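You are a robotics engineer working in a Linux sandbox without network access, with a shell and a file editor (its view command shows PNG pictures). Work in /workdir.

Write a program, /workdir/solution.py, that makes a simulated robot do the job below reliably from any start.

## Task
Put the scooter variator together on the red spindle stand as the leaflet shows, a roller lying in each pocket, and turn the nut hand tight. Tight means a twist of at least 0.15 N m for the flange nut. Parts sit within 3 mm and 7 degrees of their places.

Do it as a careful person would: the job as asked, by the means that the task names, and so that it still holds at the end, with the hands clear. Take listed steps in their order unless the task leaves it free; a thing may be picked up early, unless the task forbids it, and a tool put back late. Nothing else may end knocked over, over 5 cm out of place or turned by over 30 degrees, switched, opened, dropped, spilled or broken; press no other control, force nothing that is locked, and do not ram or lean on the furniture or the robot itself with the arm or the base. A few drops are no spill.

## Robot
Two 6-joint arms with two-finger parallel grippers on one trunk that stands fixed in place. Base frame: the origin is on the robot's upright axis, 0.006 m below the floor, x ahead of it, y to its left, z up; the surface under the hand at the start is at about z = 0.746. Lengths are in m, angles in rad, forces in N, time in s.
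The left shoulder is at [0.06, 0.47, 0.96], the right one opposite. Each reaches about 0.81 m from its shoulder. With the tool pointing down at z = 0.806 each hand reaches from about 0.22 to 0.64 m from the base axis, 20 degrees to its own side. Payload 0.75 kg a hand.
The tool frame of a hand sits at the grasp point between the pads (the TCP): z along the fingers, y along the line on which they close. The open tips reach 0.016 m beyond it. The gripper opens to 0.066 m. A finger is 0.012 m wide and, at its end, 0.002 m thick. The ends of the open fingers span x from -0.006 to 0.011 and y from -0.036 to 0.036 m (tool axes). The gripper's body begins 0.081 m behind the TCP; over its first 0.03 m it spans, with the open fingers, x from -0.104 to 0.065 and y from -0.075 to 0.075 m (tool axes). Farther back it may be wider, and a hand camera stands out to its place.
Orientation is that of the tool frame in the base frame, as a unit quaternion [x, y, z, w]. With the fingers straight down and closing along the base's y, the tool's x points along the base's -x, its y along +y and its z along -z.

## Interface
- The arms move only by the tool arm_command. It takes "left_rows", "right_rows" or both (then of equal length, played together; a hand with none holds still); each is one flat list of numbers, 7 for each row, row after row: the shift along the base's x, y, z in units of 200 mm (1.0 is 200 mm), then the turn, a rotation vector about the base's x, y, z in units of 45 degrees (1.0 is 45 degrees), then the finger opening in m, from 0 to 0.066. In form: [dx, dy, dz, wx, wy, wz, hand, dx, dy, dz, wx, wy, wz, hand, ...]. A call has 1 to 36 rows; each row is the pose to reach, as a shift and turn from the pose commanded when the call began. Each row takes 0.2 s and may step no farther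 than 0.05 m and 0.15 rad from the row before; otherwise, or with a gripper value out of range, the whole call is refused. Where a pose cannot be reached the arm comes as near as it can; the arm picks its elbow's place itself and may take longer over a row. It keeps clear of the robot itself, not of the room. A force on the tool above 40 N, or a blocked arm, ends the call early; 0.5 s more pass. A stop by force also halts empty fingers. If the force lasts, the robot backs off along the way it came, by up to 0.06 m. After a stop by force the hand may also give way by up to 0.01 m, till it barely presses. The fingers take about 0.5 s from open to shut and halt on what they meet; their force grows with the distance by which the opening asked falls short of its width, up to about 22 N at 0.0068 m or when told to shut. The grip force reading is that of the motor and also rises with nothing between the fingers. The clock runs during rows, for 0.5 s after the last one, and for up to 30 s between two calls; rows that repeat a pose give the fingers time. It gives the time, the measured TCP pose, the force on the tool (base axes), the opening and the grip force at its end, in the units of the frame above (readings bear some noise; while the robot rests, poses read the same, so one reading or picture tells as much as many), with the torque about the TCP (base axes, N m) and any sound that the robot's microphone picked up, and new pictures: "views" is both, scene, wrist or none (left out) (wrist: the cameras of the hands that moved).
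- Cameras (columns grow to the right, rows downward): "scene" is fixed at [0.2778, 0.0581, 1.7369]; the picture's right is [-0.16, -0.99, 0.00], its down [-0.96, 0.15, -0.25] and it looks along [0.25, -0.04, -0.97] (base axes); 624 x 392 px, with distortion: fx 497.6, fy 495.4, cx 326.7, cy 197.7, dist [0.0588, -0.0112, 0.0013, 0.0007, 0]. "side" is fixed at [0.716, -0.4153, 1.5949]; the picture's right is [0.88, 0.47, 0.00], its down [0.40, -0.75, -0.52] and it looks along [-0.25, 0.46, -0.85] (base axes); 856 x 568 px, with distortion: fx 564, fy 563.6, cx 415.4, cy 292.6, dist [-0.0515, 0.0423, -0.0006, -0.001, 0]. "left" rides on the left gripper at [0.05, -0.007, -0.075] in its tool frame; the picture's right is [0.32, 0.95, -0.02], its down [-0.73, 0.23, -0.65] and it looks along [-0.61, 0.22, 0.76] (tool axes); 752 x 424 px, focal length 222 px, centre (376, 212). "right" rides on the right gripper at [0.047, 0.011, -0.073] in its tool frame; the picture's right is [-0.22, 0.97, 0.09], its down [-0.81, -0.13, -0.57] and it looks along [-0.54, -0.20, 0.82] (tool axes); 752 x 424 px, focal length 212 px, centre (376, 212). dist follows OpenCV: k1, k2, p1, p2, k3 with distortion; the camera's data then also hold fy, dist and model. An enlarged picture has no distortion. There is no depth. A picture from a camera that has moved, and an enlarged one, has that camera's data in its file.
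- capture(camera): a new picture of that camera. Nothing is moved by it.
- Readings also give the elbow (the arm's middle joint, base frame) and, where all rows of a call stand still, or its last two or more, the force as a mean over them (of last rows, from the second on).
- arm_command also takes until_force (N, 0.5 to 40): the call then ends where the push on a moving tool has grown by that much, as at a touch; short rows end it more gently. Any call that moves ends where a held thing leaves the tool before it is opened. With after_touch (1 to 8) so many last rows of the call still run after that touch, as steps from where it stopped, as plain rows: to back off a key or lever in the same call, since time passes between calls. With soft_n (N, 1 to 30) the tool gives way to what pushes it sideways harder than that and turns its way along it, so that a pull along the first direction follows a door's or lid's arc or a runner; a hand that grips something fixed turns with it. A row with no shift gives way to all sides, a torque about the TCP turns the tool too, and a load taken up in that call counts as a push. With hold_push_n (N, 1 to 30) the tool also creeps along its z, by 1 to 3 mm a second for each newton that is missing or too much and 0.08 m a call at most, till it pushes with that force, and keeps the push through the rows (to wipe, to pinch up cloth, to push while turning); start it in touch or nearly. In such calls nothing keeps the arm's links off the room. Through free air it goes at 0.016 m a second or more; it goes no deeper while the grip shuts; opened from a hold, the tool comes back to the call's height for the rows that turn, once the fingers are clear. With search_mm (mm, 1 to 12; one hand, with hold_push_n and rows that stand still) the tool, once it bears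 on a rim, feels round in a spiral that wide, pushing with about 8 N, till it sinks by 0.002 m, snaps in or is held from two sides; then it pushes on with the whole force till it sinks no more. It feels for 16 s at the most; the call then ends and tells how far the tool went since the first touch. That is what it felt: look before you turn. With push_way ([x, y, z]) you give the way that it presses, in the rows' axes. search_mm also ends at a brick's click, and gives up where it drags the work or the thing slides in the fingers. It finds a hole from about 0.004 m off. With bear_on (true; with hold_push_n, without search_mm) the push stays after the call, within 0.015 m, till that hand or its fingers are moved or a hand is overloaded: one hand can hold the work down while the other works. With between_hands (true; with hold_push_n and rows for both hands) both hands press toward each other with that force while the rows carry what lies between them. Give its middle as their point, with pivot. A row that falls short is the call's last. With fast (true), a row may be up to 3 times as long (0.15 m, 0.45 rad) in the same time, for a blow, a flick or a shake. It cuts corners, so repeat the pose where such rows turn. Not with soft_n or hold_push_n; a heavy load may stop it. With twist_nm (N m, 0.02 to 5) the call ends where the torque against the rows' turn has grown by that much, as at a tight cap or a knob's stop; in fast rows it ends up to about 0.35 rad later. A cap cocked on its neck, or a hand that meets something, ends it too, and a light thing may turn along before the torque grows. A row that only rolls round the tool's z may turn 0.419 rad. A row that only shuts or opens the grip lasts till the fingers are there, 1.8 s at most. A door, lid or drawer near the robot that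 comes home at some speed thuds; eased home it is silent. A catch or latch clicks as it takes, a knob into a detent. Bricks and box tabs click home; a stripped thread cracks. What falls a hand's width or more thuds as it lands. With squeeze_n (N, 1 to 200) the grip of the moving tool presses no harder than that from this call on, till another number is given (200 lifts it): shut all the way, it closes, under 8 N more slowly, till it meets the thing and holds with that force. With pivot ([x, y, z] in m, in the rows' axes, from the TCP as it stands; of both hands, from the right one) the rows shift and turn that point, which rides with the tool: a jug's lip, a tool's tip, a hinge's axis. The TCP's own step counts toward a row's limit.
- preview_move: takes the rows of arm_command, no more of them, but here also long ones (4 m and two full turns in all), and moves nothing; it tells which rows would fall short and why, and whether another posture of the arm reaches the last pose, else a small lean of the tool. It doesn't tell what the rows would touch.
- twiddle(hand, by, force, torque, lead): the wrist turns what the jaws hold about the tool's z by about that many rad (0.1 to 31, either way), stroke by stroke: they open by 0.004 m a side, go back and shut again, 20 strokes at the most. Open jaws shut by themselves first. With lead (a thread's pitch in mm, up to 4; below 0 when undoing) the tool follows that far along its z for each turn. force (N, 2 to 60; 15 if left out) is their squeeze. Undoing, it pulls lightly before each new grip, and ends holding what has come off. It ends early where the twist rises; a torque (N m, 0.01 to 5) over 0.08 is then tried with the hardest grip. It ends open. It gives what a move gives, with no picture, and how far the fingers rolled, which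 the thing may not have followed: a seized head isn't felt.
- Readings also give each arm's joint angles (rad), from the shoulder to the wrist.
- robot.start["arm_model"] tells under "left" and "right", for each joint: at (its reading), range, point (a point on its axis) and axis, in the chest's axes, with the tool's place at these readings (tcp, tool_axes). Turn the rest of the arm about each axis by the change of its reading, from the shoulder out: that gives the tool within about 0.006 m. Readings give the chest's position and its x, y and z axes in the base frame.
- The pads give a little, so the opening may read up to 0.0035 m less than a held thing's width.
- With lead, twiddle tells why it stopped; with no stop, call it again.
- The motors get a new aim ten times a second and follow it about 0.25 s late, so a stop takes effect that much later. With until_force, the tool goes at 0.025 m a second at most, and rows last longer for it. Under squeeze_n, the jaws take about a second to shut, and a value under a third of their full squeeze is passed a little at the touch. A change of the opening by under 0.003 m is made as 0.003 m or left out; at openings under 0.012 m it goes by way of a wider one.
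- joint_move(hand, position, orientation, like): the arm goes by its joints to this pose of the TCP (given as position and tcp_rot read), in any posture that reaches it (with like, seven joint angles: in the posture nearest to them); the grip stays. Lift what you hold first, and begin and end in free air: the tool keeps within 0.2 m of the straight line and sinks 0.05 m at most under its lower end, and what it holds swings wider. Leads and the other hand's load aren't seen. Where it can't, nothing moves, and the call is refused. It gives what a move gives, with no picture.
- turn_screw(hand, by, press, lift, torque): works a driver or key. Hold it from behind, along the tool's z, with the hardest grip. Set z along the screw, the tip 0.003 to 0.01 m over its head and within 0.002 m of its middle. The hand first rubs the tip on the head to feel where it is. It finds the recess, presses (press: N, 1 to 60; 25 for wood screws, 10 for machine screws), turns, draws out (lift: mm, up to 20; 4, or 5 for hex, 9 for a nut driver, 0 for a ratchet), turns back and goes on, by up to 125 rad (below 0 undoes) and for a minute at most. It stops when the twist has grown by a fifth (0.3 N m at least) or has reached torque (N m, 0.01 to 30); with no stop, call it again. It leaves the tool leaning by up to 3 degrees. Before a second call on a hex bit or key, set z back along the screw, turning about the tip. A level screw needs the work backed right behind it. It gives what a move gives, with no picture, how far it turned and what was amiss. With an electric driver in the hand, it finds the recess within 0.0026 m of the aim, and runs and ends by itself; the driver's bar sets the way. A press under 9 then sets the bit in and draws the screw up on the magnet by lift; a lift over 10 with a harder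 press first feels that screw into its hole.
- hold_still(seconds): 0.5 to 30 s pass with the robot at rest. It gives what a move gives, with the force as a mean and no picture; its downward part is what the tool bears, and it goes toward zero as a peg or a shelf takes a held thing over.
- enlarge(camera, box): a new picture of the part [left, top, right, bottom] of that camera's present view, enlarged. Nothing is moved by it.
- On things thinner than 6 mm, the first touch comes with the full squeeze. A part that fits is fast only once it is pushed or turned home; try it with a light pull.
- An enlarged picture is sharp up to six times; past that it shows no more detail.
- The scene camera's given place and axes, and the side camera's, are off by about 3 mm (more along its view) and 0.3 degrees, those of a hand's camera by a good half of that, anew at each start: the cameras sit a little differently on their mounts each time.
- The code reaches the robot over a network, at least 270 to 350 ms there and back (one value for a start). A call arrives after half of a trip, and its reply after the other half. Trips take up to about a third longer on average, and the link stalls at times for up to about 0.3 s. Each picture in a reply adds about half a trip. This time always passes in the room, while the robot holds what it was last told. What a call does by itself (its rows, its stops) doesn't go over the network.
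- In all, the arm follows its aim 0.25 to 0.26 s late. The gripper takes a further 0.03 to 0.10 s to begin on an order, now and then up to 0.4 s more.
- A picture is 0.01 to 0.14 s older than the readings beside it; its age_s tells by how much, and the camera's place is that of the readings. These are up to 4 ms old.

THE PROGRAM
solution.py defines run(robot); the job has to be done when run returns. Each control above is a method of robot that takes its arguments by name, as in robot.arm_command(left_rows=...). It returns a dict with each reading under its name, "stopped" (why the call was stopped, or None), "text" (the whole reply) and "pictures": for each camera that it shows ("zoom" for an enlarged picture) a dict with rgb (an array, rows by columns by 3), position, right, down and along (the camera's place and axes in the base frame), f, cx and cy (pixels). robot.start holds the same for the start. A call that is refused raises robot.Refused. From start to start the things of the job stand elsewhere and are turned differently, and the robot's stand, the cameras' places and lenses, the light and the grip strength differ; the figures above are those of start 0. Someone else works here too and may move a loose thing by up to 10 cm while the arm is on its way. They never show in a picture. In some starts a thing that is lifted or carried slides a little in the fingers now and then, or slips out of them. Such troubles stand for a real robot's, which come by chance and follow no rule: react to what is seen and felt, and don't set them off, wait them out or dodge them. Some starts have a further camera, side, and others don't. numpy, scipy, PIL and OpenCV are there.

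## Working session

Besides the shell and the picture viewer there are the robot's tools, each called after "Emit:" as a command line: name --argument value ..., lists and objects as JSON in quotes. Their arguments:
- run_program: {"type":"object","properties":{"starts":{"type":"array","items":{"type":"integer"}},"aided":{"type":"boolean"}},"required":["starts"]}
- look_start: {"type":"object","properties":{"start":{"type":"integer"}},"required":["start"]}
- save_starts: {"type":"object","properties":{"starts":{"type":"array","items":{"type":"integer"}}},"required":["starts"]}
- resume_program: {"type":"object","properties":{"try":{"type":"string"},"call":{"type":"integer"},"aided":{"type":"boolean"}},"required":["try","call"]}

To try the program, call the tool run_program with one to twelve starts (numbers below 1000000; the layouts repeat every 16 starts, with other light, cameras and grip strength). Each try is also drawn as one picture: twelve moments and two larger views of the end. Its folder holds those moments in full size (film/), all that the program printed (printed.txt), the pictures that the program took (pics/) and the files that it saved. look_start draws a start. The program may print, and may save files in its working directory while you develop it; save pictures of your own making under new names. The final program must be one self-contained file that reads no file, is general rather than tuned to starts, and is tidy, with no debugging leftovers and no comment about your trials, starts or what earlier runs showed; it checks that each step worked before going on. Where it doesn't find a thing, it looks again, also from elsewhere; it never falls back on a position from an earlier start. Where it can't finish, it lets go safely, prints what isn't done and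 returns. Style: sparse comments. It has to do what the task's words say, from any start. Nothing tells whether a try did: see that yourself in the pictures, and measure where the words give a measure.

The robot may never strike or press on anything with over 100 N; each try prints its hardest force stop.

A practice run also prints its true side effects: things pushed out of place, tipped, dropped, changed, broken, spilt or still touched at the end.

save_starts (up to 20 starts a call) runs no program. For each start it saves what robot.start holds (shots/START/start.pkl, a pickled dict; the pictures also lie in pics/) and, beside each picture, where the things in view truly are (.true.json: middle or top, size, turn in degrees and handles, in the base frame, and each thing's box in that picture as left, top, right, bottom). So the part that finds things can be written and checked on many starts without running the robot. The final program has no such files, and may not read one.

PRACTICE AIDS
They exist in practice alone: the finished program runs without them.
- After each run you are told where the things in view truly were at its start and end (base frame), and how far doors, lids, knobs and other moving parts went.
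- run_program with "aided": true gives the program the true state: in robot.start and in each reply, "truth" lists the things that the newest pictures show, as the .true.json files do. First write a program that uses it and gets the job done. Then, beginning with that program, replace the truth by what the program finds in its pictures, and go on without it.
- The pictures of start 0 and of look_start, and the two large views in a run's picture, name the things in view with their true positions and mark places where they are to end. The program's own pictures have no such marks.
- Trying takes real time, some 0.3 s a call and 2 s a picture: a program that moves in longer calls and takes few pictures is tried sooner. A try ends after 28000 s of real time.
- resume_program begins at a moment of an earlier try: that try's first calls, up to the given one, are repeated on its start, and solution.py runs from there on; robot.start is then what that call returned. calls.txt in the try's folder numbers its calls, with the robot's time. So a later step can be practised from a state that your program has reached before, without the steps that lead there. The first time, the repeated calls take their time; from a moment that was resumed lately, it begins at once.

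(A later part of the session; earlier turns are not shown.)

```bash
cd /workdir && ls && cat src/a_geom.py src/b_shape.py src/c_parts.py
```

```text
exp
mont.py
pics
runs
shots
solution.py
src
start0
survey.py
survey.txt
survey2.py
"""Builds the scooter variator on its stand, guided by edge models fitted to the cameras' pictures."""
import cv2
import numpy as np
from scipy.spatial import ConvexHull
from scipy.spatial.transform import Rotation

MM = 1e-3
DEG = np.pi / 180
EX, EY, EZ = np.eye(3)


# ---------------------------------------------------------------- geometry

def unit(v):
    return v / np.maximum(np.linalg.norm(v, axis=-1, keepdims=True), 1e-12)


def norm(v):
    return float(np.linalg.norm(v))


def rot(v):
    return cv2.Rodrigues(np.array(v, float))[0]


def rotvec(R):
    return Rotation.from_matrix(R).as_rotvec()


def pose(R=None, p=(0, 0, 0)):
    T = np.eye(4)
    if R is not None:
        T[:3, :3] = R
    T[:3, 3] = p
    return T


def inv(T):
    return pose(T[:3, :3].T, -T[:3, :3].T @ T[:3, 3])


def apply(T, X):
    return np.asarray(X) @ T[:3, :3].T + T[:3, 3]


def shifted(T, d):
    return pose(T[:3, :3], T[:3, 3] + d)


def moved(T, step):
    return pose(rot(step[3:6]) @ T[:3, :3], T[:3, 3] + step[:3])


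def gap(A, B):
    """The step (shift, turn) that takes pose A to pose B."""
    return np.r_[B[:3, 3] - A[:3, 3], rotvec(B[:3, :3] @ A[:3, :3].T)]


def spun(angle, z=0.0):
    return pose(rot(EZ * angle), EZ * z)


def angle_between(a, b):
    return float(np.arctan2(norm(np.cross(a, b)), np.dot(a, b)))


def turn_onto(a, b):
    return rot(unit(np.cross(a, b)) * angle_between(a, b))


def heading(v):
    return float(np.arctan2(v[1], v[0]))


def toward(angle):
    return np.array([np.cos(angle), np.sin(angle), 0.0])


def wrap(a, period=2 * np.pi):
    return (a + period / 2) % period - period / 2


# ---------------------------------------------------------------- edge models

class Shape:
    """A rigid thing as sampled edges and as bodies that hide edges. Built in mm, kept in m."""

    def __init__(self, scale, spacing):
        self.k, self.spacing = scale * MM, spacing
        self.points, self.tangents = np.zeros((0, 3)), np.zeros((0, 3))
        self.lathes, self.limbs, self.hulls = [], [], []

    def add(self, points, tangents):
        self.points = np.vstack([self.points, points * self.k])
        self.tangents = np.vstack([self.tangents, tangents])
        self.centre = (self.points.min(0) + self.points.max(0)) / 2
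        self.radius = float(np.linalg.norm(self.points - self.centre, axis=1).max())

    def line(self, corners, R=np.eye(3)):
        corners = np.array(corners, float) @ R.T
        for a, b in zip(corners, corners[1:]):
            n = max(1, round(norm(b - a) / self.spacing))
            self.add(a + np.outer((np.arange(n) + 0.5) / n, b - a), np.tile(unit(b - a), (n, 1)))

    def circle(self, r, z, keep=None):
        a = np.linspace(0, 2 * np.pi, max(36, round(2 * np.pi * r / self.spacing)), endpoint=False)
        points = np.c_[r * np.cos(a), r * np.sin(a), np.full(len(a), z)]
        kept = keep(points) if keep else slice(None)
        self.add(points[kept], np.c_[-np.sin(a), np.cos(a), 0 * a][kept])

    def lathe(self, profile, smooth=(), keep=None):
        """A body turned from a counter-clockwise (r, z) outline; corners listed in smooth show no edge."""
        p = np.array(profile, float)
        side = unit(np.roll(p, -1, 0) - p)
        inward = np.c_[-side[:, 1], side[:, 0]]
        core = p + 0.1 * unit(inward + np.roll(inward, 1, 0))
        self.lathes.append((np.c_[core, np.roll(core, -1, 0)], keep))
        for i, ((r, z), (r1, z1)) in enumerate(zip(p, np.roll(p, -1, 0))):
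            if r > 0 and i not in smooth:
                self.circle(r, z, keep)
            if r == r1 and z1 - z > 4:
                n = max(3, round((z1 - z) / min(self.spacing, 2)))
                self.limbs += [(r * self.k, (z + (z1 - z) * (j + 0.5) / n) * self.k) for j in range(n)]

    def solid(self, corners, R=np.eye(3), grow=-0.1):
        planes = np.unique(ConvexHull(np.array(corners, float) @ R.T).equations.round(7), axis=0)
        self.hulls.append(planes - [0, 0, 0, grow])

    def box(self, xs, ys, zs, R=np.eye(3), grow=-0.1):
        self.solid([(x, y, z) for x in xs for y in ys for z in zs], R, grow)

    def hides(self, X, eye):
        """Which of the points X this shape hides from the eye (both in its own frame)."""
        X, D = X / self.k, (eye - X) / self.k
        hidden = np.zeros(len(X), bool)
        with np.errstate(all='ignore'):
            for planes in self.hulls:
                height, rate = X @ planes[:, :3].T + planes[:, 3], D @ planes[:, :3].T
                t = -height / rate
                first = np.where(rate < 0, t, 0).max(1)
                hidden |= np.maximum(first, 0) < np.minimum(np.where(rate >= 0, t, 1).min(1), 1)
            xx, xd, dd = [(a[:, :2] * b[:, :2]).sum(1)[:, None] for a, b in ((X, X), (X, D), (D, D))]
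            for cones, keep in self.lathes:
                r0, z0, r1, z1 = cones.T
                dz = np.where(np.abs(z1 - z0) < 0.01, 0.01, z1 - z0)
                u0, u1 = (X[:, 2:] - z0) / dz, D[:, 2:] / dz
                m0, m1 = r0 + (r1 - r0) * u0, (r1 - r0) * u1
                a, b, c = dd - m1 * m1, xd - m0 * m1, xx - m0 * m0
                root = np.sqrt(b * b - a * c)
                for t in ((-b - root) / a, (-b + root) / a):
                    u = u0 + u1 * t
                    i, j = np.nonzero((t > 0) & (t < 1) & (u >= 0) & (u <= 1))
                    hidden[i[keep(X[i] + D[i] * t[i, j, None])] if keep else i] = True
        return hidden

    def edges(self, eye):
        """Points and tangents of the edges and outlines that show from the eye (own frame)."""
        X, D = self.points, self.tangents
        away = np.hypot(eye[0], eye[1])
        limbs = np.array([limb for limb in self.limbs if 1.1 * limb[0] < away])
        if len(limbs):
            r, z = limbs.T
            for sign in (-1, 1):
                a = heading(eye) + sign * np.arccos(r / away)
                X = np.vstack([X, np.c_[r * np.cos(a), r * np.sin(a), z]])
                D = np.vstack([D, np.tile(EZ, (len(r), 1))])
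        shown = ~self.hides(X, eye) & (np.abs((unit(eye - X) * D).sum(1)) < 0.97)
        return X[shown], D[shown]


# ---------------------------------------------------------------- the parts (drawing sizes, mm)

NOMINAL_SCALE = 0.96
MIRROR = np.diag([1.0, -1, 1])


def stand_shape(scale):
    s = Shape(scale, 3)
    s.lathe([(0, 17.3), (18, 17.3), (18, 25), (7, 25), (7, 79.8), (5.9, 80.3), (5.9, 94.1), (5, 96), (0, 96)],
            smooth=(5,))
    s.box((-62.5, 62.5), (-62.5, 62.5), (4.4, 15.8))
    for k in range(4):
        for z in (4.4, 15.8):
            s.line([(62.5, -58, z), (62.5, 58, z)], rot(EZ * k * 90 * DEG))
    return s


def bush_shape(scale, outer, inner, height, outer_bevel, inner_bevel):
    s = Shape(scale, 1.3)
    a, b = outer_bevel, inner_bevel
    s.lathe([(inner + b, 0), (outer - a, 0), (outer, a), (outer, height - a), (outer - a, height),
             (inner + b, height), (inner, height - b), (inner, b)])
    return s


def sheave_shape(scale):
    """One of its ribs stands on the x axis."""
    s = Shape(scale, 2.5)
    s.lathe([(12.1, 0), (16.2, 0), (54, 8.1), (54, 11.2), (50.9, 11.2), (50.9, 32), (47.3, 32), (47.3, 11),
             (16.2, 11), (16.21, 30), (12.1, 30)], smooth=(7, 8))
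    for k in range(6):
        R = rot(EZ * (30 + 60 * k) * DEG)
        for half in (R, R @ MIRROR):
            for y in (7.43, 10.57):
                s.line([(20, y, 23), (44, y, 23)], half)
            s.solid([(x, y, z) for x in (15, 46) for y, z in ((7.43, 9), (7.43, 23), (9, 24.6), (10.57, 23),
                                                              (10.57, 9))], half)
        s.line([(46.9, -6, 25), (46.9, 6, 25)], R)
    s.spacing = 1.5
    for k in range(3):
        R = rot(EZ * 120 * k * DEG)
        for y in (-1.55, 1.55):
            s.line([(38.95, y, 22), (38.95, y, 44.55), (47.9, y, 44.55), (47.9, y, 32)], R)
        s.solid([(x, y, z) for x in (38.95, 47.9) for y, z in ((-1.55, 9), (-1.55, 44.55), (0, 47), (1.55, 44.55),
                                                               (1.55, 9))], R)
    return s


def roller_shape(scale):
    s = Shape(scale, 1.0)
    s.lathe([(2.15, -7), (6.8, -7), (8.4, -7), (9, -6.4), (9, 6.4), (8.4, 7), (6.8, 7), (2.15, 7)])
    return s


def plate_shape(scale):
    """One of its notches lies on the x axis."""
    def beside_notch(P):
        a, r = wrap(np.arctan2(P[:, 1], P[:, 0]), 120 * DEG), np.hypot(P[:, 0], P[:, 1])
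        return (np.abs(r * np.sin(a)) > 6.55) | (r * np.cos(a) < 33.75)

    s = Shape(scale, 1.8)
    s.lathe([(7.08, 0), (44.5, 0), (44.5, 2.5), (13, 2.5), (13, 15.5), (12.5, 16), (7.08, 16)], keep=beside_notch)
    for k in range(3):
        for z in (0, 2.5):
            s.line([(44, -6.44, z), (33.85, -6.44, z), (33.85, 6.44, z), (44, 6.44, z)], rot(EZ * 120 * k * DEG))
    return s


def piece_shape(scale):
    """Its slot opens along x."""
    s = Shape(scale, 0.8)
    for half in (np.eye(3), MIRROR):
        s.line([(-6, 0, 16), (-6, 9.5, 16), (5, 9.5, 16), (5, 1.8, 16), (-1.95, 1.8, 16), (-1.95, 0, 16)], half)
        for x in (-6, 5):
            s.line([(x, 9.5, 16), (x, 9.5, 8), (x, 6, 8), (x, 6, 1)], half)
        s.line([(-6, 9.5, 8), (5, 9.5, 8)], half)
        s.line([(-6, 6, 1), (5, 6, 1)], half)
        s.line([(5, 1.8, 16), (5, 1.8, 1)], half)
        s.line([(-6, 0, 0), (-6, 5, 0)], half)
        s.box((-6, 5), (1.8, 9.5), (8, 16), half)
        s.box((-6, 5), (1.8, 6), (0, 16), half)
    s.box((-6, -1.95), (-6, 6), (0, 16))
    return s


def nut_shape(scale):
    """One of its flats faces along x."""
    s = Shape(scale, 1.0)
    s.lathe([(6.32, 0), (12.5, 0), (12.5, 1.45), (9.3, 1.45), (9.2, 11.5), (6.32, 11.5)], smooth=(3, 4))
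    for k in range(6):
        R = rot(EZ * 60 * k * DEG)
        s.line([(9.53, -5.5, 11.5), (9.53, 5.5, 11.5), (9.53, 5.5, 1.5), (9.53, -5.5, 1.5)], R)
        s.box((6.6, 9.53), (-5.5, 5.5), (0, 11.5), R)
    return s


def part_shapes(scale):
    return {'stand': stand_shape(scale), 'boss': bush_shape(scale, 12, 7.15, 35, 1, 1), 'sheave': sheave_shape(scale),
            'roller': roller_shape(scale), 'plate': plate_shape(scale), 'piece': piece_shape(scale),
            'spacer': bush_shape(scale, 13, 7.11, 9, 0.42, 0.82), 'nut': nut_shape(scale)}
```

```bash
cd /workdir && cat src/d_vision.py exp/arm1.py exp/viz.py mont.py
```

```text
# ---------------------------------------------------------------- pictures

class View:
    """A pinhole picture; its camera pose T may be given in any frame."""

    BINS = 12

    def __init__(self, picture, T=None):
        self.rgb = np.ascontiguousarray(picture['rgb'])
        self.h, self.w = self.rgb.shape[:2]
        self.f, self.c = picture['f'], np.array([picture['cx'], picture['cy']]) - 0.5
        self.T = camera_pose(picture) if T is None else T
        self.blockers = []
        self._tensor, self._maps = None, {}

    @property
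    def eye(self):
        return self.T[:3, 3]

    def project(self, X):
        Y = (np.asarray(X) - self.eye) @ self.T[:3, :3]
        return self.f * Y[..., :2] / np.maximum(Y[..., 2:], 1e-4) + self.c

    def depth(self, X):
        return (np.asarray(X) - self.eye) @ self.T[:3, 2]

    def ray(self, uv):
        return self.T[:3, :3] @ np.r_[(np.asarray(uv) - self.c) / self.f, 1]

    def on_level(self, uv, z):
        ray = self.ray(uv)
        return self.eye + ray * (z - self.eye[2]) / ray[2]

    def inside(self, uv, margin=3):
        return (uv.min(-1) > margin) & (uv[..., 0] < self.w - 1 - margin) & (uv[..., 1] < self.h - 1 - margin)

    def clear(self, X):
        free = self.depth(X) > 0.01
        for shape, T in self.blockers:
            free[free] = ~shape.hides(apply(inv(T), X[free]), apply(inv(T), self.eye))
        return free

    def shown(self, shape, T, margin=3):
        X, D = shape.edges(apply(inv(T), self.eye))
        W = apply(T, X)
        ok = self.inside(self.project(W), margin)
        ok[ok] = self.clear(W[ok])
        return X[ok], D[ok]

    def outline(self, X, D, T):
        W = apply(T, X)
        uv = self.project(W)
        t = unit(self.project(W + 1e-5 * D @ T[:3, :3].T) - uv)
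        return W, uv, np.c_[-t[:, 1], t[:, 0]]

    @property
    def tensor(self):
        """Colour structure tensor, in units of the faintest edge that stands out of the grain."""
        if self._tensor is None:
            img = cv2.GaussianBlur(np.sqrt(self.rgb.astype(np.float32) + 8), (0, 0), 1.0)
            gx, gy = cv2.Scharr(img, -1, 1, 0, scale=1 / 32), cv2.Scharr(img, -1, 0, 1, scale=1 / 32)
            total = np.ones((1, 3), np.float32)
            J = cv2.merge([cv2.transform(a * b, total) for a, b in ((gx, gx), (gx, gy), (gy, gy))])
            grain = np.sqrt(np.median(J[::4, ::4, 0] + J[::4, ::4, 2]))
            self._tensor = J / np.float32(np.hypot(2.2 * grain, 0.07) ** 2)
        return self._tensor

    def nearest_edges(self, uv, normal, spread):
        """For each point, the offset along its normal to the likeliest edge, and how clear that edge is."""
        reach = int(2.5 * spread) + 2
        steps = np.arange(-reach, reach + 1, dtype=np.float32)
        n = normal.astype(np.float32)
        nx, ny = n[:, :1], n[:, 1:]
        at = uv.astype(np.float32)
        J = cv2.remap(self.tensor, at[:, :1] + nx * steps, at[:, 1:] + ny * steps, cv2.INTER_LINEAR)
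        across = J[..., 0] * nx * nx + 2 * J[..., 1] * nx * ny + J[..., 2] * ny * ny
        along = J[..., 0] + J[..., 2] - across
        r = np.sqrt(np.maximum(across, 0))
        before, mid, after = r[:, :-2], r[:, 1:-1], r[:, 2:]
        peak = (mid > before) & (mid >= after) & (mid > 0.7) & (across > 4 * along)[:, 1:-1]
        offset = steps[1:-1] + peak * (after - before) / np.maximum(2 * (2 * mid - before - after), 1e-6)
        clarity = peak * mid * mid / (mid * mid + 1)
        best = np.argmax(clarity * mid ** 0.2 * np.exp(-0.5 * (offset / spread) ** 2), axis=1)
        rows = np.arange(len(uv))
        return offset[rows, best], clarity[rows, best]

    def edge_maps(self, cell):
        """Per edge direction, a map (one value for each cell of pixels) of nearness to such an edge."""
        if cell not in self._maps:
            a, b, c = cv2.split(self.tensor)
            size = np.sqrt(cv2.magnitude(a - c, 2 * b))
            y, x = np.nonzero(size[1:-1, 1:-1] > 0.9)
            y, x = y + 1, x + 1
            angle, s = 0.5 * np.arctan2(2 * b[y, x], a[y, x] - c[y, x]), size[y, x]
            dx, dy = np.rint(np.cos(angle)).astype(int), np.rint(np.sin(angle)).astype(int)
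            ridge = (s >= size[y + dy, x + dx]) & (s >= size[y - dy, x - dx])
            y, x, angle, s = y[ridge], x[ridge], angle[ridge], s[ridge]
            maps = np.zeros((self.BINS, self.h // cell + 1, self.w // cell + 1), np.float32)
            where = angle / np.pi * self.BINS
            for step in (-1, 0, 1):
                k = np.rint(where).astype(int) + step
                value = s * s / (s * s + 2) * np.clip(1.75 - 1.25 * np.abs(k - where), 0, 1)
                np.maximum.at(maps, (k % self.BINS, y // cell, x // cell), value)
            for m in maps:
                near = cv2.dilate(m, np.ones((3, 3), np.uint8))
                m[:] = np.maximum(m, np.maximum(0.75 * near, 0.3 * cv2.dilate(near, np.ones((3, 3), np.uint8))))
            self._maps[cell] = maps - 0.5 * maps.mean(0)
        return self._maps[cell]

    def slide(self, uv, normal, reach, cell):
        """How well an outline matches at each shift of up to reach cells."""
        maps = self.edge_maps(cell)
        bins = np.rint(np.arctan2(normal[:, 1], normal[:, 0]) / np.pi * self.BINS).astype(int) % self.BINS
        size = 2 * reach + 1
        total = np.zeros((size, size), np.float32)
        H, W = maps.shape[1:]
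        for k, (x, y) in zip(bins.tolist(), (np.floor((uv + 0.5) / cell).astype(int) - reach).tolist()):
            x0, y0, x1, y1 = max(x, 0), max(y, 0), min(x + size, W), min(y + size, H)
            if x0 < x1 and y0 < y1:
                total[y0 - y:y1 - y, x0 - x:x1 - x] += maps[k, y0:y1, x0:x1]
        return total / max(len(uv), 1)

    def colours(self, X):
        uv = self.project(X)
        ok = self.inside(uv)
        ok[ok] = self.clear(X[ok])
        x, y = np.rint(uv[ok]).astype(int).T
        return self.rgb[y, x].astype(float)


def camera_pose(picture):
    axes = np.array([picture['right'], picture['down'], picture['along']], float).T
    return pose(Rotation.from_matrix(axes).as_matrix(), picture['position'])


def search(view, shape, guesses, reach, count=3):
    """The best matches as (score, pose) when each guessed pose is slid across the picture by up to reach."""
    found = []
    for T in guesses:
        centre = apply(T, shape.centre)
        depth = view.depth(centre)
        if depth < 0.02:
            continue
        px = view.f / depth
        cell = int(np.clip(round(shape.radius * px / 28), 2, 5))
        X, D = view.shown(shape, T, -reach * px)
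        if len(X) < 12:
            continue
        pick = np.linspace(0, len(X) - 1, min(len(X), 160)).astype(int)
        _, uv, normal = view.outline(X[pick], D[pick], T)
        cells = int(min(reach * px, view.w) / cell) + 1
        score = view.slide(uv, normal, cells, cell)
        for _ in range(count):
            y, x = np.unravel_index(np.argmax(score), score.shape)
            ray = view.ray(view.project(centre) + (np.array([x, y]) - cells) * cell)
            found.append((float(score[y, x]), shifted(T, view.eye + ray * depth - centre)))
            score[max(y - 2, 0):y + 3, max(x - 2, 0):x + 3] = -1
    return sorted(found, key=lambda item: -item[0])


class Fit:
    def __init__(self, T, score=0.0, count=0, info=None):
        self.T, self.score, self.count, self.info = T, score, count, info


def stiffness(shift, turn, R=np.eye(3)):
    """Information matrix of a pose known to these spreads along and about the axes R."""
    B = np.kron(np.eye(2), R)
    return B @ np.diag(1 / np.r_[np.broadcast_to(shift, 3), np.broadcast_to(turn, 3)] ** 2) @ B.T


def edge_terms(view, X, D, T, spread):
    """Rows (Jacobian, offset, weight, agreement) that pull the model's edges onto the picture's."""
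    W, uv, normal = view.outline(X, D, T)
    offset, clarity = view.nearest_edges(uv, normal, spread)
    slope = np.c_[normal * view.f, -((uv - view.c) * normal).sum(1)] / view.depth(W)[:, None]
    slope = slope @ view.T[:3, :3].T
    weight = clarity / (1 + (offset / (0.6 * spread)) ** 2) ** 2
    return np.c_[slope, np.cross(W - T[:3, 3], slope)], offset, weight, clarity * np.exp(-0.5 * (offset / 1.2) ** 2)


def refine(views, shape, T, prior, about=None, spreads=(5, 4, 3, 3, 2, 2, 1.5, 1.5, 1.5)):
    """Fits the pose to the edges in the views, tied to the pose about by the information matrix prior."""
    about = T if about is None else about
    for i, spread in enumerate(spreads):
        if i in (0, 4):
            seen = [(view, *view.shown(shape, T)) for view in views]
            seen = [item for item in seen if len(item[1]) >= 8]
            if not seen:
                return Fit(T)
        J, offset, weight, agree = map(np.concatenate, zip(*(edge_terms(*item, T, spread) for item in seen)))
        weight = weight / (0.8 * spread) ** 2
        info = J.T @ (J * weight[:, None])
        T = moved(T, np.linalg.solve(info + prior, J.T @ (weight * offset) + prior @ gap(T, about)))
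    return Fit(T, float(agree.mean()), len(agree), info)
import pickle,time
np.set_printoptions(precision=2,suppress=True,linewidth=200)
LOG=[]
JOINTS=[0,1,3,4,5,6]
DOWN=np.diag([-1.,1,-1])
def ori(yaw,tilt=0,roll=0): return rot(EZ*yaw*DEG)@rot(-EY*tilt*DEG)@rot(EZ*roll*DEG)@DOWN
class Chain:
    def __init__(self,start,side):
        m=start['arm_model'][side]
        chest=pose(np.array(start['chest axes']).T,start['chest position'])
        self.at=np.array(m['at'])[JOINTS]
        self.points=apply(chest,np.array(m['point'])[JOINTS]);self.axes=unit(np.array(m['axis'])[JOINTS]@chest[:3,:3].T)
        self.home=pose(Rotation.from_matrix(chest[:3,:3]@np.array(m['tool_axes']).T).as_matrix(),apply(chest,m['tcp']))
    def fk(self,q):
        R,p=np.eye(3),np.zeros(3);axes=[];pts=[]
        for a,c,d in zip(self.axes,self.points,q-self.at):
            axes.append(R@a);pts.append(R@c+p);R=R@rot(a*d);p=pts[-1]-R@c
        T=pose(R,p)@self.home;axes=np.array(axes);pts=np.array(pts)
        return T,np.vstack([np.cross(axes,T[:3,3]-pts).T,axes.T]),pts
    def ik(self,T,q):
        for i in range(30):
            A,J,_=self.fk(q);e=gap(A,T)
            if np.abs(e).max()<1e-6:break
            d=np.linalg.solve(J.T@J+1e-6*np.eye(6),J.T@e);q=q+d/max(1,np.abs(d).max()/.5)
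        return q
class Arm:
    def __init__(s,robot,n):
        s.r=robot;s.n=n;s.K=Chain(robot.start,n);s.read(robot.start);s.op=.066
        s.read(robot.joint_move(hand=n,position=robot.start[n+'_position'],orientation=[0,1,0,0]))
        s.aim=pose(DOWN,robot.start[n+'_position']);s.qa=s.K.ik(s.aim,s.q)
        s.half=np.array([3.3,16,11,2,5,1])*1e-3;s.bias=np.zeros(6)
    def read(s,r):
        n=s.n;s.last=r
        s.T=pose(Rotation.from_quat(r[n+'_tcp_rot']).as_matrix(),r[n+'_position']);s.q=np.array(r[n+'_joint angles'])[JOINTS]
    def go(s,T,op=None,step=.025,hold=0,tag=''):
        if op is not None:s.op=op
        A=s.K.fk(s.q)[0];g=gap(A,T);n=int(max(1,np.ceil(norm(g[:3])/step),np.ceil(norm(g[3:])/.09)))
        q=s.q;aims=[];q0=q
        for k in range(1,n+1):
            q1=s.K.ik(moved(A,g*k/n),q);aims.append(q1-s.bias+s.half*np.sign(q1-q));d=q1-q;q=q1
        aims+=[aims[-1]]*hold
        Ts=[];P=s.aim
        for a in aims:
            Q=s.K.fk(a)[0];g=gap(P,Q);m=int(max(1,np.ceil(norm(g[:3])/.048),np.ceil(norm(g[3:])/.14)))
            Ts+=[moved(P,g*k/m) for k in range(1,m+1)];P=Q
        for i in range(0,len(Ts),30):
            rows=[float(x) for Q in Ts[i:i+30] for x in np.r_[gap(s.aim,Q)/([.2]*3+[np.pi/4]*3),s.op]]
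            r=s.r.arm_command(**{s.n+'_rows':rows});s.aim=Ts[i:i+30][-1];s.read(r)
            if r['stopped']:print('STOP',r['stopped']);s.aim=s.T;break
        s.qa=s.K.ik(s.aim,s.q)
        LOG.append(dict(k='move',n=s.n,q0=q0,want=q,d=d,qa=s.qa,q=s.q,T=s.T,F=r[s.n+'_force'],M=r[s.n+'_moment'],tag=tag))
def picture(robot,cam,tag,box=None,arm=None):
    r=robot.capture(camera=cam) if box is None else robot.enlarge(camera=cam,box=[int(b) for b in box])
    p=list(r['pictures'].values())[0]
    LOG.append(dict(k='pic',tag=tag,cam=cam,p=p,q=arm and arm.q,T=arm and arm.T,w=arm and arm.last[arm.n+'_opening']));return p
def zoom(robot,cam,v,X,rad,tag,arm=None):
    u=v.project(X);h=rad/v.depth(X)*v.f
    return picture(robot,cam,tag,[max(0,u[0]-h),max(0,u[1]-h),min(v.w,u[0]+h),min(v.h,max(u[1]+h,100))],arm)
def run(robot):
    try: main(robot)
    finally: pickle.dump((robot.start,LOG),open('log.pkl','wb'))
import sys,pickle,json,glob,time;sys.path.insert(0,'/workdir')
from mont import mont
np.set_printoptions(precision=3,suppress=True,linewidth=200)
def draw(view,items,crop=True,k=2,pad=1.25):
    im=cv2.resize(view.rgb[...,::-1],None,fx=k,fy=k,interpolation=cv2.INTER_CUBIC);U=[]
    for i,(S,T) in enumerate(items):
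        X,D=view.shown(S,T)
        if not len(X):continue
        _,uv,n=view.outline(X,D,T);U.append(uv)
        off,cl=view.nearest_edges(uv,n,1.5)
        for u,o,c in zip(uv,off,cl):
            cv2.circle(im,tuple(np.rint(((u+.5)*k-.5)*16).astype(int)),20,(0,255,0) if c>.3 and abs(o)<1.5 else (0,0,255),-1,cv2.LINE_AA,4)
    if crop and U:
        U=np.vstack(U)*k;c=(U.min(0)+U.max(0))/2;r=(U.max(0)-U.min(0)).max()/2*pad
        im=im[int(max(0,c[1]-r)):int(c[1]+r),int(max(0,c[0]-r)):int(c[0]+r)]
    return im
def label(im,t,size=300):
    im=cv2.resize(im,None,fx=size/max(im.shape[:2]),fy=size/max(im.shape[:2]),interpolation=cv2.INTER_AREA)
    cv2.putText(im,t,(3,14),0,.45,(0,0,0),3);cv2.putText(im,t,(3,14),0,.45,(0,255,255),1);return im
import cv2,numpy as np,sys
def mont(ims,cols,w,out='pics/a.png',h=None):
    h=h or int(w*424/752);o=[]
    for im in ims:
        if isinstance(im,str):im=cv2.imread(im)
        k=min(w/im.shape[1],h/im.shape[0]);im=cv2.resize(im,None,fx=k,fy=k,interpolation=cv2.INTER_AREA if k<1 else cv2.INTER_CUBIC)
        c=np.zeros((h,w,3),np.uint8);c[:im.shape[0],:im.shape[1]]=im[:h,:w];o.append(c)
    while len(o)%cols:o.append(np.zeros_like(o[0]))
    cv2.imwrite(out,np.vstack([np.hstack(o[i:i+cols]) for i in range(0,len(o),cols)]))
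if __name__=='__main__':mont(sys.argv[3:],int(sys.argv[1]),int(sys.argv[2]))
```

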